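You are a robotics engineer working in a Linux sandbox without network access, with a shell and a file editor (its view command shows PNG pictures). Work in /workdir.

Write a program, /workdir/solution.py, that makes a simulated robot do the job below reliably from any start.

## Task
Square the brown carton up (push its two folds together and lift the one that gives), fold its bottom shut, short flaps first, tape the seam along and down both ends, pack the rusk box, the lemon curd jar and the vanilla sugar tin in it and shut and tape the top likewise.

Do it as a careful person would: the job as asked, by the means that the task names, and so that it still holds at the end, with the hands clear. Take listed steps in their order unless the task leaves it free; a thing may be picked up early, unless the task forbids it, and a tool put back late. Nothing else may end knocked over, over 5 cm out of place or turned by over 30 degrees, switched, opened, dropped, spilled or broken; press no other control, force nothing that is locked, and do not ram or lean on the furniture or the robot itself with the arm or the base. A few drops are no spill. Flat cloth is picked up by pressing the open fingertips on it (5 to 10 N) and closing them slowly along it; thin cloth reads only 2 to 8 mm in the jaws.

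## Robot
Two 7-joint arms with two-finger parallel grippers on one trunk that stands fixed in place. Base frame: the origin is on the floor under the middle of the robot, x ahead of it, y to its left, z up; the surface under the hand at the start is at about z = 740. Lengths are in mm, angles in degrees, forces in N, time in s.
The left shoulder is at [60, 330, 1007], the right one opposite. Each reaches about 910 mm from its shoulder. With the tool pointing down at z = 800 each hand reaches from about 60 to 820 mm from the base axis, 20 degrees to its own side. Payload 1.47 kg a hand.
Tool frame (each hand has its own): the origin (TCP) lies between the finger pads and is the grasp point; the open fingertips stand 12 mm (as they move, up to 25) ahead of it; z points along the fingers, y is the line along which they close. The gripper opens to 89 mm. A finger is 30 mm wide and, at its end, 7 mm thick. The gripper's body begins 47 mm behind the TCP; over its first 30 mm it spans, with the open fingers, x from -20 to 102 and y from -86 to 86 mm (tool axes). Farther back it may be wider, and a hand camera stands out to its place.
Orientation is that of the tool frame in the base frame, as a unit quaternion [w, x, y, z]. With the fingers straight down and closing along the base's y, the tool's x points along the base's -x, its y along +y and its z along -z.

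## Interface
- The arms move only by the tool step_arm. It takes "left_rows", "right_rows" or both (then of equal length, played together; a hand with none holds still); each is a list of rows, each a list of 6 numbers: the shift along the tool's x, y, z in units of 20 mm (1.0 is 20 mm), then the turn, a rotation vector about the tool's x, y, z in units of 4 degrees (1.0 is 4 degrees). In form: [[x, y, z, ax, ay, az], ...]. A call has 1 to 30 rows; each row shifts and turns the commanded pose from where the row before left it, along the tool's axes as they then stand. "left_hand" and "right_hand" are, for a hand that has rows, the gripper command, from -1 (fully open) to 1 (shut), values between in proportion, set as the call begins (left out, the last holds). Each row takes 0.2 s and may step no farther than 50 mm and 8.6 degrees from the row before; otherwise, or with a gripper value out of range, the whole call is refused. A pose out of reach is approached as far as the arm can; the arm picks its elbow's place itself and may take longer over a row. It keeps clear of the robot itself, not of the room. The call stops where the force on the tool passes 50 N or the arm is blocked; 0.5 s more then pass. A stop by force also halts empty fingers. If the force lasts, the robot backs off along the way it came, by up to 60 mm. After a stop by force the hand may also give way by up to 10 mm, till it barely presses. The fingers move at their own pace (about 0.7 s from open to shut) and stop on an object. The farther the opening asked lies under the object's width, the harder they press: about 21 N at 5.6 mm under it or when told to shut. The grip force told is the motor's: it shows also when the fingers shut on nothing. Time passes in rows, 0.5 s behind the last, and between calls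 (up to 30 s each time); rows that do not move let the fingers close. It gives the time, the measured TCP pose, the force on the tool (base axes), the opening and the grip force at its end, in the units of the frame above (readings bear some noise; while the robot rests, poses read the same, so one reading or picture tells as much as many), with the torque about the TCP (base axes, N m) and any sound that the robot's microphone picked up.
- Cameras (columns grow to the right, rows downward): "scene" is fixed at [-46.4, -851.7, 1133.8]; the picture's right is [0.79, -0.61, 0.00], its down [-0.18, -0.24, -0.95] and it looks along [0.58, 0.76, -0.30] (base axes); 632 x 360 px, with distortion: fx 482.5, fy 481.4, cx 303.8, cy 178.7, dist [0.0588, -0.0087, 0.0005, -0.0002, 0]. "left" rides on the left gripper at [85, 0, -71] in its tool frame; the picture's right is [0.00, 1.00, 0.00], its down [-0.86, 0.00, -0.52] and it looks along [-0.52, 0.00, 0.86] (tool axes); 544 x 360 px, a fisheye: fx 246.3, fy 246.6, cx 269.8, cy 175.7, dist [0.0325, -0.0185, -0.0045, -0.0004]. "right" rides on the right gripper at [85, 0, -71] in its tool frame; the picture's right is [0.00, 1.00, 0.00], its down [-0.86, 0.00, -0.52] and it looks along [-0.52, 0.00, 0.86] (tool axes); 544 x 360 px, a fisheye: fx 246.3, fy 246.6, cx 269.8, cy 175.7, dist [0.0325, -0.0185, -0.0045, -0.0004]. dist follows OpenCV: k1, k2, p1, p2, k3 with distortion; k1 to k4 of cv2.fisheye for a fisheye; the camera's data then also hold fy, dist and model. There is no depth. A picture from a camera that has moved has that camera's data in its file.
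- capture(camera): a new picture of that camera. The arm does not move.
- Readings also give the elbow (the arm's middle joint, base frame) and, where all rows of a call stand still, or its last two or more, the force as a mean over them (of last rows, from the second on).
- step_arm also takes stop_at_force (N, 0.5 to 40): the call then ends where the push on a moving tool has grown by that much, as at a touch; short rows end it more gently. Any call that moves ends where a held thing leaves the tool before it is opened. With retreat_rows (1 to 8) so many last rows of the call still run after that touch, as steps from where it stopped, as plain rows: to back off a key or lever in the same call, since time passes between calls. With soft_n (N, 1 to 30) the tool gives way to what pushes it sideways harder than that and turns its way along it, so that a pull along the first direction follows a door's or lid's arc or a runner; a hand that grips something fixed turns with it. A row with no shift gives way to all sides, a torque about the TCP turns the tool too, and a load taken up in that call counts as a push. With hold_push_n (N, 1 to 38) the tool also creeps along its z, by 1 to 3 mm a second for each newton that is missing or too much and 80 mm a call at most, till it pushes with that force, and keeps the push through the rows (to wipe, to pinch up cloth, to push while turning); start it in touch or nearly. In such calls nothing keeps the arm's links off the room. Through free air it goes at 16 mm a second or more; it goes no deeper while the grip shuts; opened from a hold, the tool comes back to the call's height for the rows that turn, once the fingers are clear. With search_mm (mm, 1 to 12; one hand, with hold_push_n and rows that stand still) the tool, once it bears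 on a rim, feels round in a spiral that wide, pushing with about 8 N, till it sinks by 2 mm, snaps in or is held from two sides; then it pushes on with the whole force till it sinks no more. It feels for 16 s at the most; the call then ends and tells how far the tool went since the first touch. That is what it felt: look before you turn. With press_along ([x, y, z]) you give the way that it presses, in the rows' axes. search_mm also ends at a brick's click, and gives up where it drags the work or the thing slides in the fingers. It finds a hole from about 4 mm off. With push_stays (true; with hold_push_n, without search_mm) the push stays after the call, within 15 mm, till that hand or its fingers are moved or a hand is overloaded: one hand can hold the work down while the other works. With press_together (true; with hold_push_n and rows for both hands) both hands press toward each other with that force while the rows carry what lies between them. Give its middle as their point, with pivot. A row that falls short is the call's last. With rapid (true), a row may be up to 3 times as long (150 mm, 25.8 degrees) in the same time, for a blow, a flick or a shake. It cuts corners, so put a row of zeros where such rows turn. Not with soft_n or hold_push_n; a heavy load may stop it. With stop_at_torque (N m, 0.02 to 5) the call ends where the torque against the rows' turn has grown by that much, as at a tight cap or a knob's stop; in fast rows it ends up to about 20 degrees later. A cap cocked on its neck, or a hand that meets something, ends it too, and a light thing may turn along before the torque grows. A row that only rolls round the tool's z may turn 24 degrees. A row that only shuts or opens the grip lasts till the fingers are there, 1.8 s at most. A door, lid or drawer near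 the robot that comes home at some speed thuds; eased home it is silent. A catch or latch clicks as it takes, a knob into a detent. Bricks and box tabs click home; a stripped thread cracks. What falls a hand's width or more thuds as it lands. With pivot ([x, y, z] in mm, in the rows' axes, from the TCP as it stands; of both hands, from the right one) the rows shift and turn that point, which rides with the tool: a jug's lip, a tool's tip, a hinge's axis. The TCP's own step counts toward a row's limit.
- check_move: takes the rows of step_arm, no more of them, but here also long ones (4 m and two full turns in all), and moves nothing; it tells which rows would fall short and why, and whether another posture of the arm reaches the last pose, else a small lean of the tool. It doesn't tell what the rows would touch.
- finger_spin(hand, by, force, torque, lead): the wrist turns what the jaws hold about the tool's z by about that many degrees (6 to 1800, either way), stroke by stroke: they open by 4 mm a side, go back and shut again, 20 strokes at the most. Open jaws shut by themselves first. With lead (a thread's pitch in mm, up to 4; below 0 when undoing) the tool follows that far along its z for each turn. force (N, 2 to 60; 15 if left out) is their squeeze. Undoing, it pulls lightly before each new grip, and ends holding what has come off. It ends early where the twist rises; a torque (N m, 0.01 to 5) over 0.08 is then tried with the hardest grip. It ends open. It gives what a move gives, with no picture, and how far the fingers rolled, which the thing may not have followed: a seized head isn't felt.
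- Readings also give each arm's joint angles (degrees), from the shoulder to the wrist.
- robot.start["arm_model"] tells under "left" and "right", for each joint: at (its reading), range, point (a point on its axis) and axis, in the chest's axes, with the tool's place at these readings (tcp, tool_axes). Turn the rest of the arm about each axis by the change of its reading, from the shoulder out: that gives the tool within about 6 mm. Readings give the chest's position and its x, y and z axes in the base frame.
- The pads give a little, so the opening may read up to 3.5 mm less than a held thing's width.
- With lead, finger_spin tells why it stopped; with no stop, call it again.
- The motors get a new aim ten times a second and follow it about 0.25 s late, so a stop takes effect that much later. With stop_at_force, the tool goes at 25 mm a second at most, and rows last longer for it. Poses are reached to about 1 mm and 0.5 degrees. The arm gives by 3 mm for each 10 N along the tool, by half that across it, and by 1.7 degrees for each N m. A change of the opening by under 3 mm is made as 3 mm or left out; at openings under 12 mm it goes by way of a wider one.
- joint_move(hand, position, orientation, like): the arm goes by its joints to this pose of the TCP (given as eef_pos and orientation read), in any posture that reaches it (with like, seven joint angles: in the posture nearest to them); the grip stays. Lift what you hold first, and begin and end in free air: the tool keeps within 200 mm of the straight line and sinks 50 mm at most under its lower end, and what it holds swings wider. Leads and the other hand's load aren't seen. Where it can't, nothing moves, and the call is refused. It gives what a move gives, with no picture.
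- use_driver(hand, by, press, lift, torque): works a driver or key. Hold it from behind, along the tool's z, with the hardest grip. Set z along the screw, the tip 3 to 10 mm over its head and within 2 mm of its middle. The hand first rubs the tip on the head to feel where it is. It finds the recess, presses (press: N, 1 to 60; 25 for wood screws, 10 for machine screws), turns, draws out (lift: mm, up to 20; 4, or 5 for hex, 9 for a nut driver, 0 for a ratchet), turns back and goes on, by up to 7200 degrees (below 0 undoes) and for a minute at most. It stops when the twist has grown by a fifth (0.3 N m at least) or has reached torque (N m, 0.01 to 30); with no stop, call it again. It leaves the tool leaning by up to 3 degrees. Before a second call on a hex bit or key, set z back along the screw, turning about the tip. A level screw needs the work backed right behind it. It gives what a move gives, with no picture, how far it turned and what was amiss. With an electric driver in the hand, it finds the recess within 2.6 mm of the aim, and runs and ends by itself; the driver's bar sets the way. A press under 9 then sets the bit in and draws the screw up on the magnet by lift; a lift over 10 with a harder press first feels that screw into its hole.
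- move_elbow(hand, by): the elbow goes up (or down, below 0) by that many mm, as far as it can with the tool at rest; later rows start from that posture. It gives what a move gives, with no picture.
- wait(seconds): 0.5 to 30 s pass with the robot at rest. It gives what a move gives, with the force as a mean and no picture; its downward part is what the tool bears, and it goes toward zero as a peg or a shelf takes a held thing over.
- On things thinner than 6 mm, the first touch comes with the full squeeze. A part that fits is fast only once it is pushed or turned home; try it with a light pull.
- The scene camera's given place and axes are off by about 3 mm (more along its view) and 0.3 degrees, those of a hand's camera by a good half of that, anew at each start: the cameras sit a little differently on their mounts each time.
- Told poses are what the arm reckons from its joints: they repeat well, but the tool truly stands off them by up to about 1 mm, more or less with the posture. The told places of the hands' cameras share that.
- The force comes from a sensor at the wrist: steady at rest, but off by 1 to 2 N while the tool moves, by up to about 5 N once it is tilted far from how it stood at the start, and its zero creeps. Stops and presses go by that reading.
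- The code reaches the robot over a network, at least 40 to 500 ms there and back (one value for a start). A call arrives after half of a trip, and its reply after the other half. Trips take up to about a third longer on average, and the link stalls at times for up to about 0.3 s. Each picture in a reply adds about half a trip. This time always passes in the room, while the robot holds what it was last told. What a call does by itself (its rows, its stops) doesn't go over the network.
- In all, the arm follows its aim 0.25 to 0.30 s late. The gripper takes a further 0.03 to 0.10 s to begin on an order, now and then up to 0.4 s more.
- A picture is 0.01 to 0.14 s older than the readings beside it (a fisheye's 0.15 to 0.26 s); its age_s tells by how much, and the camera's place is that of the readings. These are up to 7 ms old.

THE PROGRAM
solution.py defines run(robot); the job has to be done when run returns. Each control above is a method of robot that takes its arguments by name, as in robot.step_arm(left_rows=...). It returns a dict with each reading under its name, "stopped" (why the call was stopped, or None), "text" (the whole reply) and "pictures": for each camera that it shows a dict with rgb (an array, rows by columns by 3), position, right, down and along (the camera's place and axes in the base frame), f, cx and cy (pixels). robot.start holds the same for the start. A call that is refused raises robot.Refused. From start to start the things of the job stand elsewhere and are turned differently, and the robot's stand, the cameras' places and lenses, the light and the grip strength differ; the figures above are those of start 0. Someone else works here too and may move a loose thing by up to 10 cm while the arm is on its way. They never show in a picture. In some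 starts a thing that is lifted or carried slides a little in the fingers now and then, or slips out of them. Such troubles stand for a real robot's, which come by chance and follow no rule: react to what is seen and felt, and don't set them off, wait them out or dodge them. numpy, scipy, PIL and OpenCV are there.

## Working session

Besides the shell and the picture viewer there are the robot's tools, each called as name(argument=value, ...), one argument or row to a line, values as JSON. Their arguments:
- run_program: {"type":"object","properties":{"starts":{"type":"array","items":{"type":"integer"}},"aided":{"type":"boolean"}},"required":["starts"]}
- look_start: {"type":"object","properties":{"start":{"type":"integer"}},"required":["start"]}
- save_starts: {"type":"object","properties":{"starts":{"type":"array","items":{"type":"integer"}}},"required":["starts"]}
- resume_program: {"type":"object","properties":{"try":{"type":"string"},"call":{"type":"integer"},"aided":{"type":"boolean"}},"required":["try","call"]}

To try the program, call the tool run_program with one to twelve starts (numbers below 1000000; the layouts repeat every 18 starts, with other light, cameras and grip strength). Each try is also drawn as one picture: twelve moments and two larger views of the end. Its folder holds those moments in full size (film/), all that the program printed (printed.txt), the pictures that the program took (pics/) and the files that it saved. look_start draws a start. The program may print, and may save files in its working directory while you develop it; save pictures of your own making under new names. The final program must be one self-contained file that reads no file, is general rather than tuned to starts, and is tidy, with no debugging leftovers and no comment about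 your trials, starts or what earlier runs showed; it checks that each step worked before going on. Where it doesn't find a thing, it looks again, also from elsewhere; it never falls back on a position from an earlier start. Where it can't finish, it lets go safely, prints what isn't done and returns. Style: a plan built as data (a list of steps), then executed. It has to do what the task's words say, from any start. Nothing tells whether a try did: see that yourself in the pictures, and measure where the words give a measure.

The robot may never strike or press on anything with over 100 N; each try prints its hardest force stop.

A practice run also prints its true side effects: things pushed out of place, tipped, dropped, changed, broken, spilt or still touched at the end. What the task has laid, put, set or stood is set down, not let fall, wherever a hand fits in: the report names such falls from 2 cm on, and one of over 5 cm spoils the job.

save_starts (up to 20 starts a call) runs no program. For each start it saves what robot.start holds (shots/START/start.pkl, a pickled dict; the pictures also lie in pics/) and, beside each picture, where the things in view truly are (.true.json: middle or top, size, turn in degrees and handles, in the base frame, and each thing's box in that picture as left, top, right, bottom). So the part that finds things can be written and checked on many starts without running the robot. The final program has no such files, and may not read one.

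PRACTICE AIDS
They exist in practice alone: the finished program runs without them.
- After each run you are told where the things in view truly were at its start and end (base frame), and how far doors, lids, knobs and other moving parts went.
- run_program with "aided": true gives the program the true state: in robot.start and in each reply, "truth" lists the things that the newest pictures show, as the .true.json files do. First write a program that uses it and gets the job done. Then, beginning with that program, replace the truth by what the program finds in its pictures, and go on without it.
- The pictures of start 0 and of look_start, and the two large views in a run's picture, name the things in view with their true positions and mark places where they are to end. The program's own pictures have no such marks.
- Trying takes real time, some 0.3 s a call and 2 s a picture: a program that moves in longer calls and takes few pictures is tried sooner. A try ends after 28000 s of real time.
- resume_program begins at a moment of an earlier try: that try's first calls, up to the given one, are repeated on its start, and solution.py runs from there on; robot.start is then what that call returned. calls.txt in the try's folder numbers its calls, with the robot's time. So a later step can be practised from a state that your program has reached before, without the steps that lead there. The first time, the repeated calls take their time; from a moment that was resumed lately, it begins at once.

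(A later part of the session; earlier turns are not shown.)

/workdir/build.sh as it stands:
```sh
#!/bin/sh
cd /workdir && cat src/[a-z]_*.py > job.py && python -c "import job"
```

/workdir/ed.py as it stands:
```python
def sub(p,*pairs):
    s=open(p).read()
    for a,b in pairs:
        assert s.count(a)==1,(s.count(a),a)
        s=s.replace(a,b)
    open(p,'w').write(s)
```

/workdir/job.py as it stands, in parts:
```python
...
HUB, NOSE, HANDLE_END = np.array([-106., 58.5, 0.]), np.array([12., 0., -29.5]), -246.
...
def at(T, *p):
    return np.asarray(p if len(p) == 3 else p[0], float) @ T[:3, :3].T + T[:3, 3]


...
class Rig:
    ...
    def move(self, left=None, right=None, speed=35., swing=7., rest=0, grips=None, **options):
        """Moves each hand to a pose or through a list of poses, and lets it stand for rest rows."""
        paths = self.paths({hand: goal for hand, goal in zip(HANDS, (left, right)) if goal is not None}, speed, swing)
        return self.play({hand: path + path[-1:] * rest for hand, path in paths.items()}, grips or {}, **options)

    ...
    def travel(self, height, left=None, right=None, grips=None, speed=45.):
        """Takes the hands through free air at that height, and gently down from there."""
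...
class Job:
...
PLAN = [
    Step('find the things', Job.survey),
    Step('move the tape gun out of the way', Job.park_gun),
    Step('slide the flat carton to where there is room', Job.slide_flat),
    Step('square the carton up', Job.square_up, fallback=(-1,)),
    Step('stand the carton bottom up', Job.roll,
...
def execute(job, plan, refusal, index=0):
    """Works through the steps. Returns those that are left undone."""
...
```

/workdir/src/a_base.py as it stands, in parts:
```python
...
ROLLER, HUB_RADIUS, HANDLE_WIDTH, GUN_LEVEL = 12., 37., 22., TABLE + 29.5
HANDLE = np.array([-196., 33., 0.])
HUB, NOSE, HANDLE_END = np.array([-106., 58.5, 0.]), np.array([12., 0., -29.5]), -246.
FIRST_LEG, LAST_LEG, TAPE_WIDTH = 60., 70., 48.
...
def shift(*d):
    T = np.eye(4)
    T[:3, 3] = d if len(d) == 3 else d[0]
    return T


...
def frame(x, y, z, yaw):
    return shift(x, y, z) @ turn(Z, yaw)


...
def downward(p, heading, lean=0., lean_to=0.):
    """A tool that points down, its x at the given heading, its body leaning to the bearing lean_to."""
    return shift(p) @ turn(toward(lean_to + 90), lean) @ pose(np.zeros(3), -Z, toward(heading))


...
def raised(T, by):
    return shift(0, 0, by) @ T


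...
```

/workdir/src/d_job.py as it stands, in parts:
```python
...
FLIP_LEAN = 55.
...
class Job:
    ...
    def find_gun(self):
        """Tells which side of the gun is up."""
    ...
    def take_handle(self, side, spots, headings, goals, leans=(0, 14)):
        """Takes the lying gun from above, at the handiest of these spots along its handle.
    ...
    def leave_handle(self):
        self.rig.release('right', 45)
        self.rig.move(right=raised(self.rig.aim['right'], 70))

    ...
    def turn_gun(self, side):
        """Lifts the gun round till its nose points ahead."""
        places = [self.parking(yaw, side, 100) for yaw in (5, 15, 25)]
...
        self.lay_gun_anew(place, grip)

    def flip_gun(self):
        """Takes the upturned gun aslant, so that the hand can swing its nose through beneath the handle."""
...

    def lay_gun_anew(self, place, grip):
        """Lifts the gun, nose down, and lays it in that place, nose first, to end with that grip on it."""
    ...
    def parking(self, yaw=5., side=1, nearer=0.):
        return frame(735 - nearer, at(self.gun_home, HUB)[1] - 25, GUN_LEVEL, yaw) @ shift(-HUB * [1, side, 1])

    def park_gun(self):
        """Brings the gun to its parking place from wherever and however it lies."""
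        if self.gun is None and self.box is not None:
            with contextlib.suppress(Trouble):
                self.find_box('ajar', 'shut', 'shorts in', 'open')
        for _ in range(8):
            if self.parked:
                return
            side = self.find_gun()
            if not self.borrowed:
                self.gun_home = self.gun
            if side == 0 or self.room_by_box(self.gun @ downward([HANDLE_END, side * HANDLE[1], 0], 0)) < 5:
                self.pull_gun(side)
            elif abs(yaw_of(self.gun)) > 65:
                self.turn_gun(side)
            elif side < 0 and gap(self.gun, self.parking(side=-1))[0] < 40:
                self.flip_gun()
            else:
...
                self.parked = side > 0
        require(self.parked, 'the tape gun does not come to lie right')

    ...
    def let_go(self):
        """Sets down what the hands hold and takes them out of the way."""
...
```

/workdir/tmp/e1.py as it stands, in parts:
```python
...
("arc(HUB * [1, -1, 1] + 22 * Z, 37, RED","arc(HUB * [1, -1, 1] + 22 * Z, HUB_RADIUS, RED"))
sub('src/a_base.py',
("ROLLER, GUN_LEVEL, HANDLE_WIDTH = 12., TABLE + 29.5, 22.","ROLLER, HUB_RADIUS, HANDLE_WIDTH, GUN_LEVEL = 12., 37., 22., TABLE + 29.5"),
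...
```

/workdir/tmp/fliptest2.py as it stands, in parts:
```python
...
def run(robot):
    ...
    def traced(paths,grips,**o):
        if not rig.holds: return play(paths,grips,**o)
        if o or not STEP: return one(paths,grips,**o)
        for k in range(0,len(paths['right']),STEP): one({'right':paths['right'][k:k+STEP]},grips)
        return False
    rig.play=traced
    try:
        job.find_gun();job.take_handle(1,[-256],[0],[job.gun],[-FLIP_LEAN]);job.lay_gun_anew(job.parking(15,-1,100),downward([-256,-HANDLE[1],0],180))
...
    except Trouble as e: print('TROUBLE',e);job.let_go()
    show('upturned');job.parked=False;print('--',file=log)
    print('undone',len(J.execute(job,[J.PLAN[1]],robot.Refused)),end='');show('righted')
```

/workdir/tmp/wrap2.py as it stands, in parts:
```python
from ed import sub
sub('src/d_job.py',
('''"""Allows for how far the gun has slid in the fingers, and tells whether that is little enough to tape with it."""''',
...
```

```bash
cd /workdir && cp keep/job_076.py solution.py; for s in 2006 2001; do echo == $s; cat runs/083_start$s/log.txt | tr -s ' ' | sed 's/\.0//g; s/\. / /g' | head -32; done
```

```text
== 2006
[ 585 -515 887.] F[ 0.4 0.1 -1.6] M[-0.1, 0.14, 04] w22 q[ 58 19 -77.] | [685, -488, 833] 6 28
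[ 585 -516 1002.] F[ 0.2 -0.2 -4.1] M[-09, 0.29, 0] w22 q[ 11 57 -34.] | [643, -492, 902] 6 62
[ 586 -516 1070.] F[-0.1 0.3 -4.1] M[-0.14, 0.15, 01] w22 q[ 6 85 -30.] | [621, -495, 959] 5 75
[ 538 -505 1070.] F[ 0.2 -0.4 -3.6] M[0.13, 0.19, -01] w22 q[ 3 81 50.] | [565, -534, 958] -74 75
[ 487 -494 1070.] F[ 0.3 0.2 -3.7] M[0.13, -09, -01] w22 q[ -2 80 139.] | [459, -523, 959] -159 75
[ 484 -492 1070.] F[ 0.3 0 -3.9] M[0.15, -0.14, 01] w22 q[ -2 80 146.] | [452, -518, 959] -167 75
[ 643 -450 1048.] F[ 0.1 -0.4 -4 ] M[06, 0.34, 04] w22 q[ 46 30 116.] | [694, -453, 942] 16 118
[ 613 -458 986.] F[ 0.4 -0.2 -3.8] M[01, 0.42, 04] w22 q[89 26 71.] | [680, -457, 888] 16 126
[ 510 -486 877.] F[ 0.3 -0.2 -0.4] M[0.35, -0.25, 08] w22 q[ 26 28 122.] | [602, -478, 815] 16 160
[ 488 -491 801.] F[0 0.3 1.8] M[0.16, -0.27, 08] w22 q[ 12 34 135.] | [584, -484, 770] 15 179
[ 485 -492 792.] F[-1 -0.4 -0.2] M[01, 0.13, 0] w22 q[ 14 33 134.] | [582, -484, 767] 15 176
--
[ 636 -461 770.] F[-0.6 0 1 ] M[02, -01, -01] w22 q[ 17 46 -28.] | [700, -473, 768] 5 177
[ 589 -462 885.] F[ 0.1 -0.4 -3.5] M[0.17, 0.38, 09] w22 q[ 63 15 -75.] | [686, -469, 829] 6 153
[ 588 -462 1002.] F[ 0.3 0.2 -3.8] M[02, 0.4, 0] w22 q[ 10 54 -27.] | [655, -472, 911] 7 129
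[ 588 -462 1070.] F[ 0.3 -0.4 -4.1] M[09, 0.25, 01] w22 q[ 10 84 -26.] | [634, -474, 967] 7 116
[ 546 -499 1070.] F[ 0.1 -0.2 -3.9] M[0.26, 02, 01] w22 q[ 8 81 47.] | [544, -545, 966] -70 115
[ 500 -539 1069.] F[ 0.3 0 -4.1] M[06, -0.22, 0] w22 q[ 2 80 130.] | [455, -540, 966] -156 115
[ 496 -542 1070.] F[ 0.1 -0.3 -3.9] M[01, -0.19, 01] w22 q[ 2 80 138.] | [451, -538, 966] -164 115
[ 656 -500 1046.] F[ 0.4 0 -3.7] M[-0.13, 0.27, 01] w22 q[ 54 39 108.] | [690, -472, 941] 14 72
[ 626 -507 983.] F[ 0.7 -0.2 -3.9] M[-0.15, 0.37, 04] w22 q[86 35 73.] | [678, -476, 887] 14 61
[ 520 -535 875.] F[-0.8 0.2 0.5] M[-0.16, -0.35, -04] w22 q[ 38 35 109.] | [607, -495, 819] 14 21
[ 498 -541 798.] F[ 0.5 0 -0.2] M[-08, -0.51, 01] w22 q[ 33 42 116.] | [586, -500, 772] 15 2
[ 496 -542 793.] F[-0.7 -0.2 -0.2] M[07, -02, 05] w22 q[ 34 42 115.] | [585, -501, 769] 15 0
[ 640 -513 770.] F[-0.1 0 -2.3] M[-04, 0.32, 01] w22 q[ 36 54 -43.] | [697, -490, 769] 5 0
== 2001
[ 585 -499 885.] F[ 0.4 -0.4 -2.7] M[-09, 0.25, 05] w22 q[ 48 13 -69.] | [686, -471, 833] 6 28
[ 586 -499 1002.] F[-0.1 -0.3 -4.1] M[-07, 0.28, 01] w22 q[ 5 56 -28.] | [644, -475, 901] 6 63
[ 586 -499 1070.] F[-0.1 -0.2 -4.3] M[-07, 0.16, 01] w22 q[ -2 84 -22.] | [621, -478, 959] 6 75
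[ 539 -488 1070.] F[ 0 -0.2 -3.9] M[0.17, 0.14, 0] w22 q[-0 81 54.] | [565, -517, 958] -75 76
[ 488 -475 1071.] F[ 0 -0.3 -3.6] M[0.17, -0.14, 0] w22 q[ 0 80 139.] | [460, -504, 959] -160 75
[ 484 -474 1071.] F[ 0.2 -0.1 -4.3] M[0.14, -09, -01] w22 q[ 0 79 146.] | [453, -500, 959] -166 75
[ 643 -433 1046.] F[ 0.1 -0.3 -3.8] M[05, 0.33, 04] w22 q[ 44 28 119.] | [694, -435, 939] 16 118
[ 612 -440 983.] F[ 0.3 -0.3 -3.6] M[0, 0.41, 04] w22 q[90 23 73.] | [678, -439, 884] 16 126
[ 507 -467 875.] F[0.8 0 0 ] M[0.3, -0.29, 02] w22 q[ 24 28 125.] | [597, -459, 813] 16 161
[ 484 -473 800.] F[-1.7 0.3 4.1] M[0.18, -0.45, 0.12] w22 q[ -0 34 146.] | [578, -466, 769] 15 179
[ 483 -473 794.] F[-0.5 -0.3 -0.1] M[03, 07, 01] w22 q[ -1 33 147.] | [576, -466, 767] 15 176
--
[ 635 -444 771.] F[-0.3 -0.3 -1.6] M[07, 0.16, 01] w22 q[ 12 45 -24.] | [701, -455, 768] 5 178
[ 593 -444 886.] F[ 0.2 -0.4 -3.9] M[08, 0.51, 03] w22 q[ 59 12 -69.] | [688, -452, 830] 5 153
[ 593 -443 1002.] F[ 0.1 -0.4 -3.7] M[0.11, 0.34, 02] w22 q[ 8 55 -23.] | [659, -454, 912] 6 129
[ 593 -444 1070.] F[ 0.2 -0.2 -4.1] M[09, 0.27, 0] w22 q[ 8 83 -22.] | [638, -456, 969] 6 117
[ 548 -480 1070.] F[-0.8 0.2 -3.9] M[0.28, -06, -01] w22 q[ 4 81 52.] | [547, -527, 968] -72 116
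[ 501 -520 1069.] F[-0.1 -0.5 -3.8] M[09, -0.24, 0] w22 q[ 0 80 134.] | [454, -521, 968] -156 116
[ 496 -524 1070.] F[ 0 -0.4 -3.9] M[03, -0.24, 0] w22 q[ -0 80 141.] | [450, -518, 968] -164 116
[ 656 -481 1046.] F[ 0.6 0 -2.9] M[-09, 0.32, 06] w22 q[ 49 34 112.] | [688, -455, 942] 13 73
[ 625 -489 983.] F[ 0.5 -0.3 -3.7] M[-0.14, 0.35, 05] w22 q[87 31 73.] | [676, -458, 888] 14 62
[ 521 -517 874.] F[-1.1 -0.5 1.5] M[-04, -0.54, 02] w22 q[ 30 31 116.] | [605, -479, 819] 14 21
[ 498 -523 798.] F[-0.1 -0.1 0.1] M[-08, -0.53, 0] w22 q[ 22 38 125.] | [583, -483, 772] 15 2
[ 498 -523 794.] F[-1.2 -0.5 0.3] M[0.11, -0.23, 06] w22 q[ 22 38 125.] | [582, -483, 769] 15 0
[ 639 -495 770.] F[-0.1 -0.5 -2 ] M[-05, 0.32, 0] w22 q[ 34 53 -41.] | [696, -472, 769] 5 0
```

```bash
cd /workdir
python - <<'E'
from ed import sub
sub('src/a_base.py',("HUB, NOSE = np.array([-106., 58.5, 0.]), np.array([12., 0., -29.5])","HUB, NOSE, HANDLE_END = np.array([-106., 58.5, 0.]), np.array([12., 0., -29.5]), -246."))
sub('src/d_job.py',
("self.take_handle(side, [-246], (0, 180), places)","self.take_handle(side, [HANDLE_END], (0, 180), places)"),
("""        self.take_handle(-1, [-256], [0], [self.gun], [-FLIP_LEAN])
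        self.lay_gun_anew(self.parking(15, 1, 100), downward([-256, HANDLE[1], 0], 180))
""","""        spot = HANDLE_END - 10
        self.take_handle(-1, [spot], [0], [self.gun], [-FLIP_LEAN])
        self.lay_gun_anew(self.parking(15, 1, 100), downward([spot, HANDLE[1], 0], 180))
"""),
("downward([-246, side * HANDLE[1], 0], 0)","downward([HANDLE_END, side * HANDLE[1], 0], 0)"))
sub('tmp/fliptest2.py',("STEP=12","STEP=0"),
("    except Trouble as e: print('TROUBLE',e);job.let_go()\n","""        yaw=[150,-120,95,-80][int(job.gun_home[0,3])%4];job.find_gun();goal=frame(660,job.gun[1,3]-20,GUN_LEVEL,yaw)@shift(150,50,0)
        grip,_=job.take_handle(-1,[-204],(0,180),[goal]);rig.travel(GUN_LEVEL+6,right=raised(goal@grip,6),speed=15);rig.move(right=goal@grip);job.gun=goal;job.leave_handle()
    except Trouble as e: print('TROUBLE',e);job.let_go()
"""))
E
./build.sh; diff keep/job_076.py job.py; cp tmp/fliptest2.py solution.py
```

```text
709a710
> FLIP_LEAN = 55.
847c848
<     def take_handle(self, side, spots, headings, goals):
---
>     def take_handle(self, side, spots, headings, goals, leans=(0, 14)):
853c854
<                  for lean in (0, 14) for heading in headings for x in spots]
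---
>                  for lean in leans for heading in headings for x in spots]
889,895c890,904
<     def lay_gun_anew(self, side):
<         """Lifts the gun by the end of its handle till it hangs, and lays it in its parking place, open side up."""
<         rig = self.rig
<         over = np.eye(4) if side > 0 else shift(2 * HANDLE_END, 0, 0) @ turn(Z, 180)
<         grip, goal = self.take_handle(side, [HANDLE_END], (0, 180), [self.parking(yaw) @ over for yaw in (5, 15, 25)])
<         laid, self.gun = goal @ inv(over), None
<         tool = inv(laid) @ goal @ grip
---
>     def turn_gun(self, side):
>         """Lifts the gun round till its nose points ahead."""
>         places = [self.parking(yaw, side, 100) for yaw in (5, 15, 25)]
>         grip, place = self.take_handle(side, [HANDLE_END], (0, 180), places)
>         self.lay_gun_anew(place, grip)
> 
>     def flip_gun(self):
>         """Takes the upturned gun aslant, so that the hand can swing its nose through beneath the handle."""
>         spot = HANDLE_END - 10
>         self.take_handle(-1, [spot], [0], [self.gun], [-FLIP_LEAN])
>         self.lay_gun_anew(self.parking(15, 1, 100), downward([spot, HANDLE[1], 0], 180))
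> 
>     def lay_gun_anew(self, place, grip):
>         """Lifts the gun, nose down, and lays it in that place, nose first, to end with that grip on it."""
>         rig, held, self.gun = self.rig, self.rig.aim['right'], None
899,901c908,910
<             end = at(shift(NOSE) @ turn(Y, angle) @ shift(-NOSE), tool[:3, 3]) + np.interp(angle, [45, 84], [0, 10]) * Z
<             lean = turn(Y, np.interp(angle, [8, 48], [0, -48]))
<             return laid @ shift(end) @ lean @ downward(np.zeros(3), yaw_of(tool))
---
>             end = at(shift(NOSE) @ turn(Y, angle) @ shift(-NOSE), grip[:3, 3]) - angle / 3 * X
>             lean = turn(Y, -np.interp(angle, [8, FLIP_LEAN], [0, FLIP_LEAN]))
>             return place @ shift(end) @ lean @ downward(np.zeros(3), yaw_of(grip))
903c912
<         rig.move(right=raised(rig.aim['right'], hanging - GUN_LEVEL), speed=10)
---
>         rig.move(right=in_reach('right', downward([*held[:2, 3], hanging], yaw_of(held))), speed=10)
905c914
<         rig.move(right=[raised(rising(84), 25), *[rising(angle) for angle in steps(90, 6, 6)]], speed=14, swing=5)
---
>         rig.move(right=[raised(rising(76), 35), *[rising(angle) for angle in steps(82, 6, 6)]], speed=14, swing=5)
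907c916
<         self.gun = laid
---
>         self.gun = place
910,911c919,920
<     def parking(self, yaw=5.):
<         return frame(735, at(self.gun_home, HUB)[1] - 25, GUN_LEVEL, yaw) @ shift(-HUB)
---
>     def parking(self, yaw=5., side=1, nearer=0.):
>         return frame(735 - nearer, at(self.gun_home, HUB)[1] - 25, GUN_LEVEL, yaw) @ shift(-HUB * [1, side, 1])
918c927
<         for _ in range(6):
---
>         for _ in range(8):
926,927c935,938
<             elif abs(yaw_of(self.gun)) > 65 or side < 0 and self.gun[0, 3] > 650:
<                 self.lay_gun_anew(side)
---
>             elif abs(yaw_of(self.gun)) > 65:
>                 self.turn_gun(side)
>             elif side < 0 and gap(self.gun, self.parking(side=-1))[0] < 40:
>                 self.flip_gun()
929c940
<                 self.drag_gun(side, shift(10, -20, 0) @ self.gun, self.parking() @ shift(0, (1 - side) * HUB[1], 0))
---
>                 self.drag_gun(side, shift(10, -20, 0) @ self.gun, self.parking(side=side))
```

run_program(
  starts=[2002,2003,2005,2007,2008],
  aided=true,
)

```text
start 2002: the program ran to its end; ended at 396 s after 180 calls; force stops 0; side effects: none; picture: runs/084_start2002/film.png
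truly, at the start (base frame, mm): brown carton middle [508.0, -181.0, 742.0], turned -66.0 degrees; rusk box middle [490.0, 55.0, 770.0], turned 127.0 degrees; brown carton inside top [467.0, -199.0, 818.0], turned -66.0 degrees; lemon curd jar middle [571.0, 96.0, 772.0], turned 124.0 degrees; vanilla sugar tin middle [635.0, 163.0, 770.0], turned 124.0 degrees; gift board middle [565.0, 105.0, 745.0], turned 124.0 degrees; brown carton left bottom flap middle [416.0, -183.0, 748.0], turned to 0.0 degrees (shut 90.0, open 0.0); brown carton front bottom flap middle [427.0, -217.0, 742.0], turned to 0.0 degrees (shut 90.0, open 0.0); brown carton left wall middle [494.0, -149.0, 748.0], turned to 2.0 degrees (shut 90.0, open 0.0); brown carton left top flap middle [572.0, -115.0, 748.0], turned to 0.0 degrees (shut 90.0, open 0.0); brown carton back bottom flap middle [487.0, -354.0, 751.0], turned to 0.0 degrees (shut 90.0, open 0.0); brown carton front top flap middle [590.0, -146.0, 742.0], turned to 0.0 degrees (shut 90.0, open 0.0); brown carton back wall middle [568.0, -319.0, 751.0], turned to 178.0 degrees (shut 90.0, open 0.0); brown carton right bottom flap middle [504.0, -385.0, 744.0], turned to -0.0 degrees (shut 90.0, open 0.0); brown carton back top flap middle [649.0, -283.0, 751.0], turned to 0.0 degrees (shut 90.0, open 0.0); carton leaflet middle [919.0, -12.0, 873.0], turned -107.0 degrees
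truly, at the end (base frame, mm): brown carton middle [508.0, -181.0, 742.0], turned -66.0 degrees; rusk box middle [490.0, 55.0, 770.0], turned 127.0 degrees; brown carton inside top [467.0, -199.0, 818.0], turned -66.0 degrees; lemon curd jar middle [571.0, 96.0, 772.0], turned 124.0 degrees; vanilla sugar tin middle [635.0, 163.0, 770.0], turned 124.0 degrees; red tape gun middle [696.0, -620.0, 769.0], turned 5.0 degrees; checked napkin middle [675.0, -844.0, 758.0], its own corners [[712.0, -811.0, 741.0], [771.0, -902.0, 741.0], [687.0, -941.0, 741.0], [545.0, -735.0, 741.0]], 28% lying open; brown carton right bottom flap middle [504.0, -385.0, 744.0], turned to -0.0 degrees (shut 90.0, open 0.0); brown carton right wall middle [582.0, -351.0, 744.0], turned to 2.0 degrees (shut 90.0, open 0.0); brown carton back bottom flap middle [487.0, -354.0, 751.0], turned to 0.0 degrees (shut 90.0, open 0.0); brown carton right top flap middle [660.0, -317.0, 744.0], turned to -0.0 degrees (shut 90.0, open 0.0); brown carton back wall middle [568.0, -319.0, 751.0], turned to 178.0 degrees (shut 90.0, open 0.0); brown carton back top flap middle [649.0, -283.0, 751.0], turned to 0.0 degrees (shut 90.0, open 0.0)
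truly, parts that move: brown carton left bottom flap turns from 90 (shut) to 0 (open) degrees: 0 at the start, 0 to 0 on the way, 0 at the end; brown carton front bottom flap turns from 90 (shut) to 0 (open) degrees: 0 at the start, 0 to 0 on the way, 0 at the end; brown carton left wall turns from 90 (shut) to 0 (open) degrees: 2 at the start, 2 to 2 on the way, 2 at the end; brown carton left top flap turns from 90 (shut) to 0 (open) degrees: 0 at the start, 0 to 0 on the way, 0 at the end; brown carton back bottom flap turns from 90 (shut) to 0 (open) degrees: 0 at the start, 0 to 0 on the way, 0 at the end; brown carton front top flap turns from 90 (shut) to 0 (open) degrees: 0 at the start, 0 to 0 on the way, 0 at the end; brown carton back wall turns from 90 (shut) to 0 (open) degrees: 178 at the start, 178 to 178 on the way, 178 at the end; brown carton right bottom flap turns from 90 (shut) to 0 (open) degrees: -0 at the start, -0 to -0 on the way, -0 at the end
 grip:28.6 | parked [696.0, -621.0, 769.0] 5.0 0
 grip:27.7 grip:28.1 | upturned [655.0, -550.0, 767.0] -120.0 176
 grip:27.7Could not move the tape gun out of the way: the right hand lost what it held.
 grip:28.4 grip:28.3 grip:28.6 grip:27.7undone 0 | righted [696.0, -620.0, 769.0] 5.0 0

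start 2003: the program ran to its end; ended at 323 s after 153 calls; force stops 0; side effects: none; picture: runs/084_start2003/film.png
truly, at the start (base frame, mm): brown carton middle [516.0, -166.0, 742.0], turned -79.0 degrees; rusk box middle [466.0, 81.0, 770.0], turned 164.0 degrees; brown carton inside top [473.0, -175.0, 818.0], turned -79.0 degrees; lemon curd jar middle [504.0, 163.0, 772.0], turned 161.0 degrees; vanilla sugar tin middle [515.0, 254.0, 770.0], turned 161.0 degrees; gift board middle [495.0, 166.0, 745.0], turned 161.0 degrees; brown carton left bottom flap middle [426.0, -148.0, 748.0], turned to 0.0 degrees (shut 90.0, open 0.0); brown carton front bottom flap middle [429.0, -183.0, 742.0], turned to 0.0 degrees (shut 90.0, open 0.0); brown carton left wall middle [510.0, -132.0, 748.0], turned to 2.0 degrees (shut 90.0, open 0.0); brown carton back bottom flap middle [458.0, -330.0, 751.0], turned to 0.0 degrees (shut 90.0, open 0.0); brown carton back wall middle [545.0, -313.0, 751.0], turned to 178.0 degrees (shut 90.0, open 0.0); brown carton left top flap middle [593.0, -116.0, 748.0], turned to 0.0 degrees (shut 90.0, open 0.0); carton leaflet middle [787.0, 82.0, 873.0], turned -74.0 degrees; brown carton front top flap middle [604.0, -149.0, 742.0], turned to 0.0 degrees (shut 90.0, open 0.0); brown carton back top flap middle [632.0, -297.0, 751.0], turned to 0.0 degrees (shut 90.0, open 0.0); red tape gun middle [439.0, -541.0, 769.0], turned 8.0 degrees
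truly, at the end (base frame, mm): brown carton middle [516.0, -166.0, 742.0], turned -79.0 degrees; rusk box middle [466.0, 81.0, 770.0], turned 164.0 degrees; brown carton inside top [473.0, -175.0, 818.0], turned -79.0 degrees; lemon curd jar middle [504.0, 163.0, 772.0], turned 161.0 degrees; vanilla sugar tin middle [515.0, 254.0, 770.0], turned 161.0 degrees; red tape gun middle [696.0, -562.0, 769.0], turned 5.0 degrees; checked napkin middle [575.0, -794.0, 758.0], its own corners [[612.0, -761.0, 741.0], [671.0, -852.0, 741.0], [587.0, -891.0, 741.0], [445.0, -685.0, 741.0]], 28% lying open; brown carton right wall middle [552.0, -348.0, 744.0], turned to 2.0 degrees (shut 90.0, open 0.0); brown carton right top flap middle [635.0, -332.0, 744.0], turned to -0.0 degrees (shut 90.0, open 0.0); brown carton right bottom flap middle [468.0, -364.0, 744.0], turned to -0.0 degrees (shut 90.0, open 0.0); brown carton back wall middle [545.0, -313.0, 751.0], turned to 178.0 degrees (shut 90.0, open 0.0); brown carton back top flap middle [632.0, -297.0, 751.0], turned to 0.0 degrees (shut 90.0, open 0.0); brown carton back bottom flap middle [458.0, -330.0, 751.0], turned to 0.0 degrees (shut 90.0, open 0.0); brown carton front top flap middle [604.0, -149.0, 742.0], turned to 0.0 degrees (shut 90.0, open 0.0); gift board middle [495.0, 166.0, 745.0], turned 161.0 degrees
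truly, parts that move: brown carton left bottom flap turns from 90 (shut) to 0 (open) degrees: 0 at the start, 0 to 0 on the way, 0 at the end; brown carton front bottom flap turns from 90 (shut) to 0 (open) degrees: 0 at the start, 0 to 0 on the way, 0 at the end; brown carton left wall turns from 90 (shut) to 0 (open) degrees: 2 at the start, 2 to 2 on the way, 2 at the end; brown carton back bottom flap turns from 90 (shut) to 0 (open) degrees: 0 at the start, 0 to 0 on the way, 0 at the end; brown carton back wall turns from 90 (shut) to 0 (open) degrees: 178 at the start, 178 to 178 on the way, 178 at the end; brown carton left top flap turns from 90 (shut) to 0 (open) degrees: 0 at the start, 0 to 0 on the way, 0 at the end; brown carton front top flap turns from 90 (shut) to 0 (open) degrees: 0 at the start, 0 to 0 on the way, 0 at the end; brown carton back top flap turns from 90 (shut) to 0 (open) degrees: 0 at the start, 0 to 0 on the way, 0 at the end
 grip:27.7 | parked [696.0, -562.0, 769.0] 5.0 0
 grip:28.2 grip:27.6 | upturned [656.0, -495.0, 767.0] -120.0 176
Could not move the tape gun out of the way: the right hand fell short by 7 mm and 1 degrees.
 grip:27.9 grip:27.8 grip:28.1 grip:28.0undone 0 | righted [696.0, -562.0, 769.0] 5.0 0

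start 2005: the program ran to its end; ended at 274 s after 147 calls; force stops 0; side effects: none; picture: runs/084_start2005/film.png
truly, at the start (base frame, mm): brown carton middle [426.0, -73.0, 742.0], turned -110.0 degrees; rusk box middle [342.0, 162.0, 770.0], turned 156.0 degrees; brown carton inside top [384.0, -57.0, 818.0], turned -110.0 degrees; lemon curd jar middle [392.0, 238.0, 772.0], turned 153.0 degrees; vanilla sugar tin middle [415.0, 327.0, 770.0], turned 153.0 degrees; brown carton left wall middle [438.0, -40.0, 748.0], turned to 2.0 degrees (shut 90.0, open 0.0); brown carton left top flap middle [518.0, -69.0, 748.0], turned to 0.0 degrees (shut 90.0, open 0.0); brown carton front top flap middle [509.0, -103.0, 742.0], turned to 0.0 degrees (shut 90.0, open 0.0); brown carton left bottom flap middle [359.0, -10.0, 748.0], turned to 0.0 degrees (shut 90.0, open 0.0); brown carton back wall middle [374.0, -213.0, 751.0], turned to 178.0 degrees (shut 90.0, open 0.0); brown carton front bottom flap middle [343.0, -42.0, 742.0], turned to 0.0 degrees (shut 90.0, open 0.0); brown carton back top flap middle [458.0, -244.0, 751.0], turned to 0.0 degrees (shut 90.0, open 0.0); brown carton back bottom flap middle [291.0, -182.0, 751.0], turned to 0.0 degrees (shut 90.0, open 0.0); gift board middle [383.0, 242.0, 745.0], turned 153.0 degrees; red tape gun middle [424.0, -430.0, 769.0], turned -1.0 degrees; carton leaflet middle [762.0, 159.0, 873.0], turned -89.0 degrees
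truly, at the end (base frame, mm): brown carton middle [426.0, -73.0, 742.0], turned -110.0 degrees; rusk box middle [342.0, 162.0, 770.0], turned 156.0 degrees; brown carton inside top [384.0, -57.0, 818.0], turned -110.0 degrees; lemon curd jar middle [392.0, 238.0, 772.0], turned 153.0 degrees; vanilla sugar tin middle [415.0, 327.0, 770.0], turned 153.0 degrees; red tape gun middle [695.0, -456.0, 769.0], turned 5.0 degrees; checked napkin middle [525.0, -694.0, 758.0], its own corners [[562.0, -661.0, 741.0], [621.0, -752.0, 741.0], [537.0, -791.0, 741.0], [395.0, -585.0, 741.0]], 28% lying open; brown carton right top flap middle [442.0, -276.0, 744.0], turned to -0.0 degrees (shut 90.0, open 0.0); brown carton back top flap middle [458.0, -244.0, 751.0], turned to 0.0 degrees (shut 90.0, open 0.0); gift board middle [383.0, 242.0, 745.0], turned 153.0 degrees; brown carton back wall middle [374.0, -213.0, 751.0], turned to 178.0 degrees (shut 90.0, open 0.0); brown carton front top flap middle [509.0, -103.0, 742.0], turned to 0.0 degrees (shut 90.0, open 0.0); carton leaflet middle [762.0, 159.0, 873.0], turned -89.0 degrees; brown carton left top flap middle [518.0, -69.0, 748.0], turned to 0.0 degrees (shut 90.0, open 0.0); brown carton left bottom flap middle [359.0, -10.0, 748.0], turned to 0.0 degrees (shut 90.0, open 0.0)
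truly, parts that move: brown carton left wall turns from 90 (shut) to 0 (open) degrees: 2 at the start, 2 to 2 on the way, 2 at the end; brown carton left top flap turns from 90 (shut) to 0 (open) degrees: 0 at the start, 0 to 0 on the way, 0 at the end; brown carton front top flap turns from 90 (shut) to 0 (open) degrees: 0 at the start, 0 to 0 on the way, 0 at the end; brown carton left bottom flap turns from 90 (shut) to 0 (open) degrees: 0 at the start, 0 to 0 on the way, 0 at the end; brown carton back wall turns from 90 (shut) to 0 (open) degrees: 178 at the start, 178 to 178 on the way, 178 at the end; brown carton front bottom flap turns from 90 (shut) to 0 (open) degrees: 0 at the start, 0 to 0 on the way, 0 at the end; brown carton back top flap turns from 90 (shut) to 0 (open) degrees: 0 at the start, 0 to 0 on the way, 0 at the end; brown carton back bottom flap turns from 90 (shut) to 0 (open) degrees: 0 at the start, 0 to 0 on the way, 0 at the end
 grip:23.1 | parked [695.0, -457.0, 769.0] 5.0 0
 grip:23.3 grip:23.1 | upturned [657.0, -385.0, 767.0] -120.0 176
 grip:23.0 grip:22.8 grip:22.8 grip:22.7undone 0 | righted [695.0, -456.0, 769.0] 5.0 0

start 2007: the program ran to its end; ended at 303 s after 153 calls; force stops 0; side effects: none; picture: runs/084_start2007/film.png
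truly, at the start (base frame, mm): brown carton middle [382.0, -175.0, 742.0], turned -83.0 degrees; rusk box middle [475.0, 64.0, 770.0], turned -84.0 degrees; brown carton inside top [338.0, -181.0, 818.0], turned -83.0 degrees; lemon curd jar middle [384.0, 69.0, 772.0], turned -87.0 degrees; vanilla sugar tin middle [296.0, 45.0, 770.0], turned -87.0 degrees; gift board middle [385.0, 59.0, 745.0], turned -87.0 degrees; brown carton back top flap middle [490.0, -313.0, 751.0], turned to 0.0 degrees (shut 90.0, open 0.0); brown carton back wall middle [402.0, -324.0, 751.0], turned to 178.0 degrees (shut 90.0, open 0.0); brown carton left top flap middle [462.0, -130.0, 748.0], turned to 0.0 degrees (shut 90.0, open 0.0); red tape gun middle [380.0, -574.0, 769.0], turned 11.0 degrees; brown carton left wall middle [378.0, -140.0, 748.0], turned to 2.0 degrees (shut 90.0, open 0.0); carton leaflet middle [733.0, -15.0, 873.0], turned -73.0 degrees; brown carton back bottom flap middle [314.0, -335.0, 751.0], turned to 0.0 degrees (shut 90.0, open 0.0); brown carton front top flap middle [470.0, -164.0, 742.0], turned to 0.0 degrees (shut 90.0, open 0.0); brown carton left bottom flap middle [294.0, -151.0, 748.0], turned to 0.0 degrees (shut 90.0, open 0.0); brown carton front bottom flap middle [294.0, -187.0, 742.0], turned to 0.0 degrees (shut 90.0, open 0.0)
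truly, at the end (base frame, mm): brown carton middle [382.0, -175.0, 742.0], turned -83.0 degrees; rusk box middle [475.0, 64.0, 770.0], turned -84.0 degrees; brown carton inside top [338.0, -181.0, 818.0], turned -83.0 degrees; lemon curd jar middle [384.0, 69.0, 772.0], turned -87.0 degrees; vanilla sugar tin middle [296.0, 45.0, 770.0], turned -87.0 degrees; red tape gun middle [695.0, -595.0, 769.0], turned 5.0 degrees; gift board middle [385.0, 59.0, 745.0], turned -87.0 degrees; checked napkin middle [525.0, -844.0, 758.0], its own corners [[562.0, -811.0, 741.0], [621.0, -902.0, 741.0], [537.0, -941.0, 741.0], [395.0, -735.0, 741.0]], 28% lying open; brown carton left top flap middle [462.0, -130.0, 748.0], turned to 0.0 degrees (shut 90.0, open 0.0); brown carton left wall middle [378.0, -140.0, 748.0], turned to 2.0 degrees (shut 90.0, open 0.0); carton leaflet middle [733.0, -15.0, 873.0], turned -73.0 degrees; brown carton right top flap middle [490.0, -348.0, 744.0], turned to -0.0 degrees (shut 90.0, open 0.0); brown carton front top flap middle [470.0, -164.0, 742.0], turned to 0.0 degrees (shut 90.0, open 0.0); brown carton back top flap middle [490.0, -313.0, 751.0], turned to 0.0 degrees (shut 90.0, open 0.0); brown carton left bottom flap middle [294.0, -151.0, 748.0], turned to 0.0 degrees (shut 90.0, open 0.0); brown carton right wall middle [406.0, -359.0, 744.0], turned to 2.0 degrees (shut 90.0, open 0.0)
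truly, parts that move: brown carton back top flap turns from 90 (shut) to 0 (open) degrees: 0 at the start, 0 to 0 on the way, 0 at the end; brown carton back wall turns from 90 (shut) to 0 (open) degrees: 178 at the start, 178 to 178 on the way, 178 at the end; brown carton left top flap turns from 90 (shut) to 0 (open) degrees: 0 at the start, 0 to 0 on the way, 0 at the end; brown carton left wall turns from 90 (shut) to 0 (open) degrees: 2 at the start, 2 to 2 on the way, 2 at the end; brown carton back bottom flap turns from 90 (shut) to 0 (open) degrees: 0 at the start, 0 to 0 on the way, 0 at the end; brown carton front top flap turns from 90 (shut) to 0 (open) degrees: 0 at the start, 0 to 0 on the way, 0 at the end; brown carton left bottom flap turns from 90 (shut) to 0 (open) degrees: 0 at the start, 0 to 0 on the way, 0 at the end; brown carton front bottom flap turns from 90 (shut) to 0 (open) degrees: 0 at the start, 0 to 0 on the way, 0 at the end
 grip:27.7 | parked [695.0, -593.0, 769.0] 5.0 0
 grip:27.9 grip:28.1 | upturned [662.0, -525.0, 767.0] -80.0 176
 grip:27.6 grip:28.0 grip:27.7 grip:27.5undone 0 | righted [695.0, -595.0, 769.0] 5.0 0

start 2008: the program ran to its end; ended at 320 s after 173 calls; force stops 0; side effects: none; picture: runs/084_start2008/film.png
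truly, at the start (base frame, mm): brown carton middle [459.0, -179.0, 742.0], turned -95.0 degrees; rusk box middle [599.0, 102.0, 770.0], turned -80.0 degrees; brown carton inside top [415.0, -175.0, 818.0], turned -95.0 degrees; lemon curd jar middle [508.0, 101.0, 772.0], turned -83.0 degrees; vanilla sugar tin middle [421.0, 70.0, 770.0], turned -83.0 degrees; brown carton back top flap middle [534.0, -337.0, 751.0], turned to 0.0 degrees (shut 90.0, open 0.0); brown carton front top flap middle [548.0, -187.0, 742.0], turned to 0.0 degrees (shut 90.0, open 0.0); brown carton back wall middle [446.0, -329.0, 751.0], turned to 178.0 degrees (shut 90.0, open 0.0); brown carton left top flap middle [547.0, -152.0, 748.0], turned to 0.0 degrees (shut 90.0, open 0.0); gift board middle [510.0, 91.0, 745.0], turned -83.0 degrees; brown carton left wall middle [462.0, -144.0, 748.0], turned to 2.0 degrees (shut 90.0, open 0.0); brown carton back bottom flap middle [357.0, -321.0, 751.0], turned to 0.0 degrees (shut 90.0, open 0.0); brown carton front bottom flap middle [371.0, -171.0, 742.0], turned to 0.0 degrees (shut 90.0, open 0.0); brown carton left bottom flap middle [378.0, -137.0, 748.0], turned to 0.0 degrees (shut 90.0, open 0.0); red tape gun middle [418.0, -563.0, 769.0], turned 0.0 degrees; carton leaflet middle [813.0, 23.0, 873.0], turned -93.0 degrees
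truly, at the end (base frame, mm): brown carton middle [462.0, -178.0, 742.0], turned -99.0 degrees; rusk box middle [599.0, 102.0, 770.0], turned -80.0 degrees; brown carton inside top [418.0, -172.0, 819.0], turned -99.0 degrees; lemon curd jar middle [508.0, 101.0, 772.0], turned -83.0 degrees; vanilla sugar tin middle [421.0, 70.0, 770.0], turned -83.0 degrees; red tape gun middle [697.0, -587.0, 769.0], turned 5.0 degrees; checked napkin middle [575.0, -844.0, 758.0], its own corners [[612.0, -811.0, 741.0], [671.0, -902.0, 741.0], [587.0, -941.0, 741.0], [445.0, -735.0, 741.0]], 28% lying open; brown carton right top flap middle [518.0, -374.0, 744.0], turned to -0.0 degrees (shut 90.0, open 0.0); brown carton back top flap middle [527.0, -340.0, 751.0], turned to 0.4 degrees (shut 90.0, open 0.0); brown carton right wall middle [434.0, -361.0, 744.0], turned to 2.0 degrees (shut 90.0, open 0.0); brown carton back wall middle [439.0, -326.0, 751.0], turned to 178.0 degrees (shut 90.0, open 0.0); brown carton back bottom flap middle [351.0, -313.0, 751.0], turned to 0.0 degrees (shut 90.0, open 0.0); brown carton front top flap middle [550.0, -192.0, 742.0], turned to 0.0 degrees (shut 90.0, open 0.0)
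truly, parts that move: brown carton back top flap turns from 90 (shut) to 0 (open) degrees: 0 at the start, 0 to 0.4 on the way, 0.4 at the end; brown carton front top flap turns from 90 (shut) to 0 (open) degrees: 0 at the start, 0 to 0 on the way, 0 at the end; brown carton back wall turns from 90 (shut) to 0 (open) degrees: 178 at the start, 178 to 178 on the way, 178 at the end; brown carton left top flap turns from 90 (shut) to 0 (open) degrees: 0 at the start, 0 to 0 on the way, 0 at the end; brown carton left wall turns from 90 (shut) to 0 (open) degrees: 2 at the start, 2 to 2 on the way, 2 at the end; brown carton back bottom flap turns from 90 (shut) to 0 (open) degrees: 0 at the start, 0 to 0 on the way, 0 at the end; brown carton front bottom flap turns from 90 (shut) to 0 (open) degrees: 0 at the start, 0 to 0 on the way, -0 at the end; brown carton left bottom flap turns from 90 (shut) to 0 (open) degrees: 0 at the start, 0 to 0 on the way, 0 at the end
 grip:28.2 | parked [697.0, -588.0, 769.0] 5.0 0
 grip:27.9 grip:28.4 | upturned [660.0, -504.0, 767.0] 95.0 176
 grip:27.8Could not move the tape gun out of the way: the right hand lost what it held.
 grip:27.6 grip:27.4 grip:27.4 grip:28.0undone 0 | righted [697.0, -587.0, 769.0] 5.0 0
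```

```bash
cd /workdir && cp keep/job_076.py solution.py
```

```text
(no output)
```

```bash
cd /workdir; cp job.py keep/job_085.py
cat > tmp/fliptest.py <<'E'
import sys; sys.path.insert(0,'/workdir')
from dev import *
def run(robot):
    job=J.Job(robot)
    job.box=frame(436,-187,866,-104);job.gun_home=frame(462,-427,GUN_LEVEL,17)@shift(141.5,-50.5,0);job.borrowed=True
    job.gun=job.parking()
    print('undone',len(J.execute(job,[J.PLAN[6]],robot.Refused)))
    robot.capture(camera='right')
E
cp tmp/fliptest.py solution.py
```

```text
(no output)
```

resume_program(
  try="076_start2004",
  call=170,
)

```text
start 2004: the program ran to its end; ended at 483 s after 36 calls; force stops 0; side effects: none; picture: runs/085_start2004/film.png
truly, at the start (base frame, mm): brown carton middle [435.0, -2.0, 742.0], turned -81.0 degrees; rusk box middle [429.0, 245.0, 770.0], turned 96.0 degrees; brown carton inside top [391.0, -9.0, 818.0], turned -81.0 degrees; lemon curd jar middle [519.0, 239.0, 772.0], turned 93.0 degrees; vanilla sugar tin middle [608.0, 263.0, 770.0], turned 93.0 degrees; brown carton back wall middle [458.0, -150.0, 751.0], turned to 178.0 degrees (shut 90.0, open 0.0); brown carton left wall middle [430.0, 33.0, 748.0], turned to 2.0 degrees (shut 90.0, open 0.0); brown carton back top flap middle [546.0, -137.0, 751.0], turned to 0.0 degrees (shut 90.0, open 0.0); brown carton front top flap middle [523.0, 12.0, 742.0], turned to 0.0 degrees (shut 90.0, open 0.0); brown carton left top flap middle [514.0, 46.0, 748.0], turned to 0.0 degrees (shut 90.0, open 0.0); brown carton back bottom flap middle [370.0, -163.0, 751.0], turned to 0.0 degrees (shut 90.0, open 0.0); brown carton front bottom flap middle [347.0, -15.0,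 742.0], turned to 0.0 degrees (shut 90.0, open 0.0); brown carton left bottom flap middle [346.0, 20.0, 748.0], turned to 0.0 degrees (shut 90.0, open 0.0); gift board middle [519.0, 249.0, 745.0], turned 93.0 degrees; carton leaflet middle [819.0, 148.0, 873.0], turned -103.0 degrees; red tape gun middle [462.0, -427.0, 769.0], turned 17.0 degrees
truly, at the end (base frame, mm): brown carton middle [362.0, -163.0, 866.0], turned -104.0 degrees; rusk box middle [429.0, 245.0, 770.0], turned 96.0 degrees; lemon curd jar middle [519.0, 239.0, 772.0], turned 93.0 degrees; vanilla sugar tin middle [608.0, 263.0, 770.0], turned 93.0 degrees; red tape gun middle [697.0, -446.0, 769.0], turned 5.0 degrees; checked napkin middle [575.0, -694.0, 758.0], its own corners [[612.0, -661.0, 741.0], [671.0, -752.0, 741.0], [587.0, -791.0, 741.0], [445.0, -585.0, 741.0]], 28% lying open; brown carton right top flap middle [409.0, -290.0, 782.0], turned to -0.0 degrees (shut 90.0, open 0.0); brown carton back wall middle [511.0, -200.0, 866.0], turned to 90.3 degrees (shut 90.0, open 0.0); brown carton back top flap middle [510.0, -200.0, 778.0], turned to 1.1 degrees (shut 90.0, open 0.0); brown carton right bottom flap middle [419.0, -253.0, 915.0], turned to 87.1 degrees (shut 90.0, open 0.0); brown carton back bottom flap middle [482.0, -193.0, 941.0], turned to 50.6 degrees (shut 90.0, open 0.0); gift board middle [519.0, 249.0, 745.0], turned 93.0 degrees; brown carton front bottom flap middle [391.0, -170.0, 940.0], turned to 53.1 degrees (shut 90.0, open 0.0); brown carton left bottom flap middle [454.0, -110.0, 915.0], turned to 88.1 degrees (shut 90.0, open 0.0); brown carton front top flap middle [363.0, -163.0, 778.0], turned to 1.1 degrees (shut 90.0, open 0.0); brown carton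 left wall middle [463.0, -73.0, 866.0], turned to 89.7 degrees (shut 90.0, open 0.0)
truly, parts that move: brown carton back wall turns from 90 (shut) to 0 (open) degrees: 178 at the start, 89.9 to 178 on the way, 90.3 at the end; brown carton left wall turns from 90 (shut) to 0 (open) degrees: 2 at the start, 2 to 90.1 on the way, 89.7 at the end; brown carton back top flap turns from 90 (shut) to 0 (open) degrees: 0 at the start, 0 to 1.2 on the way, 1.1 at the end; brown carton front top flap turns from 90 (shut) to 0 (open) degrees: 0 at the start, 0 to 1.1 on the way, 1.1 at the end; brown carton left top flap turns from 90 (shut) to 0 (open) degrees: 0 at the start, 0 to 0 on the way, 0 at the end; brown carton back bottom flap turns from 90 (shut) to 0 (open) degrees: 0 at the start, 0 to 51.5 on the way, 50.6 at the end; brown carton front bottom flap turns from 90 (shut) to 0 (open) degrees: 0 at the start, 0 to 53.3 on the way, 53.1 at the end; brown carton left bottom flap turns from 90 (shut) to 0 (open) degrees: 0 at the start, 0 to 88.1 on the way, 88.1 at the end
undone 0
```

```bash
cd /workdir && cp keep/job_076.py solution.py; awk 'length>120' job.py | wc -l; python -m pyflakes job.py 2>&1 | head -3
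```

```text
0
python3.13: No module named pyflakes
```

```bash
cd /workdir && python - <<'E'
from ed import sub
sub('src/d_job.py',
("""        return frame(735 - nearer, at(self.gun_home, HUB)[1] - 25, GUN_LEVEL, yaw) @ shift(-HUB * [1, side, 1])
""","""        \"\"\"The gun's frame in its parking place, where the handle lies alike whichever side is up.\"\"\"
        hub = frame(735 - nearer, at(self.gun_home, HUB)[1] - 25, GUN_LEVEL, yaw)
        return hub @ shift((1 - side) * HANDLE[1] * Y - HUB)
"""))
E
./build.sh; cp job.py keep/job_085.py; cp tmp/fliptest.py solution.py
```

```text
(no output)
```

resume_program(
  try="076_start2004",
  call=170,
)

```text
start 2004: the program ran to its end; ended at 697 s after 144 calls; force stops 0; side effects: none; picture: runs/086_start2004/film.png
truly, at the start (base frame, mm): brown carton middle [435.0, -2.0, 742.0], turned -81.0 degrees; rusk box middle [429.0, 245.0, 770.0], turned 96.0 degrees; brown carton inside top [391.0, -9.0, 818.0], turned -81.0 degrees; lemon curd jar middle [519.0, 239.0, 772.0], turned 93.0 degrees; vanilla sugar tin middle [608.0, 263.0, 770.0], turned 93.0 degrees; brown carton back wall middle [458.0, -150.0, 751.0], turned to 178.0 degrees (shut 90.0, open 0.0); brown carton left wall middle [430.0, 33.0, 748.0], turned to 2.0 degrees (shut 90.0, open 0.0); brown carton back top flap middle [546.0, -137.0, 751.0], turned to 0.0 degrees (shut 90.0, open 0.0); brown carton front top flap middle [523.0, 12.0, 742.0], turned to 0.0 degrees (shut 90.0, open 0.0); brown carton left top flap middle [514.0, 46.0, 748.0], turned to 0.0 degrees (shut 90.0, open 0.0); brown carton back bottom flap middle [370.0, -163.0, 751.0], turned to 0.0 degrees (shut 90.0, open 0.0); brown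 carton front bottom flap middle [347.0, -15.0, 742.0], turned to 0.0 degrees (shut 90.0, open 0.0); brown carton left bottom flap middle [346.0, 20.0, 748.0], turned to 0.0 degrees (shut 90.0, open 0.0); gift board middle [519.0, 249.0, 745.0], turned 93.0 degrees; carton leaflet middle [819.0, 148.0, 873.0], turned -103.0 degrees; red tape gun middle [462.0, -427.0, 769.0], turned 17.0 degrees
truly, at the end (base frame, mm): brown carton middle [361.0, -168.0, 866.0], turned -104.0 degrees; rusk box middle [429.0, 245.0, 770.0], turned 96.0 degrees; lemon curd jar middle [519.0, 239.0, 772.0], turned 93.0 degrees; vanilla sugar tin middle [608.0, 263.0, 770.0], turned 93.0 degrees; red tape gun middle [695.0, -446.0, 769.0], turned 5.0 degrees; checked napkin middle [570.0, -697.0, 757.0], its own corners [[595.0, -676.0, 741.0], [663.0, -758.0, 742.0], [587.0, -791.0, 741.0], [444.0, -585.0, 741.0]], 26% lying open; brown carton right top flap middle [409.0, -295.0, 782.0], turned to -0.0 degrees (shut 90.0, open 0.0); brown carton back wall middle [511.0, -204.0, 866.0], turned to 89.9 degrees (shut 90.0, open 0.0); brown carton back top flap middle [510.0, -204.0, 778.0], turned to 1.2 degrees (shut 90.0, open 0.0); brown carton right bottom flap middle [418.0, -258.0, 915.0], turned to 87.3 degrees (shut 90.0, open 0.0); brown carton back bottom flap middle [481.0, -197.0, 941.0], turned to 51.5 degrees (shut 90.0, open 0.0); brown carton front bottom flap middle [391.0, -176.0, 940.0], turned to 52.6 degrees (shut 90.0, open 0.0); gift board middle [519.0, 249.0, 745.0], turned 93.0 degrees; brown carton left bottom flap middle [453.0, -115.0, 914.0], turned to 88.1 degrees (shut 90.0, open 0.0); brown carton front top flap middle [362.0, -169.0, 778.0], turned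 to 1.1 degrees (shut 90.0, open 0.0); brown carton left wall middle [462.0, -78.0, 866.0], turned to 90.1 degrees (shut 90.0, open 0.0)
truly, parts that move: brown carton back wall turns from 90 (shut) to 0 (open) degrees: 178 at the start, 89.9 to 178 on the way, 89.9 at the end; brown carton left wall turns from 90 (shut) to 0 (open) degrees: 2 at the start, 2 to 90.1 on the way, 90.1 at the end; brown carton back top flap turns from 90 (shut) to 0 (open) degrees: 0 at the start, 0 to 1.2 on the way, 1.2 at the end; brown carton front top flap turns from 90 (shut) to 0 (open) degrees: 0 at the start, 0 to 1.1 on the way, 1.1 at the end; brown carton left top flap turns from 90 (shut) to 0 (open) degrees: 0 at the start, 0 to 0 on the way, 0 at the end; brown carton back bottom flap turns from 90 (shut) to 0 (open) degrees: 0 at the start, 0 to 51.5 on the way, 51.5 at the end; brown carton front bottom flap turns from 90 (shut) to 0 (open) degrees: 0 at the start, 0 to 52.6 on the way, 52.6 at the end; brown carton left bottom flap turns from 90 (shut) to 0 (open) degrees: 0 at the start, 0 to 88.1 on the way, 88.1 at the end
Could not have the tape gun at hand: the right hand lost what it held.
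Could not have the tape gun at hand: the right hand lost what it held.
undone 0
```

```bash
cd /workdir && cp keep/job_076.py solution.py
```

```text
(no output)
```

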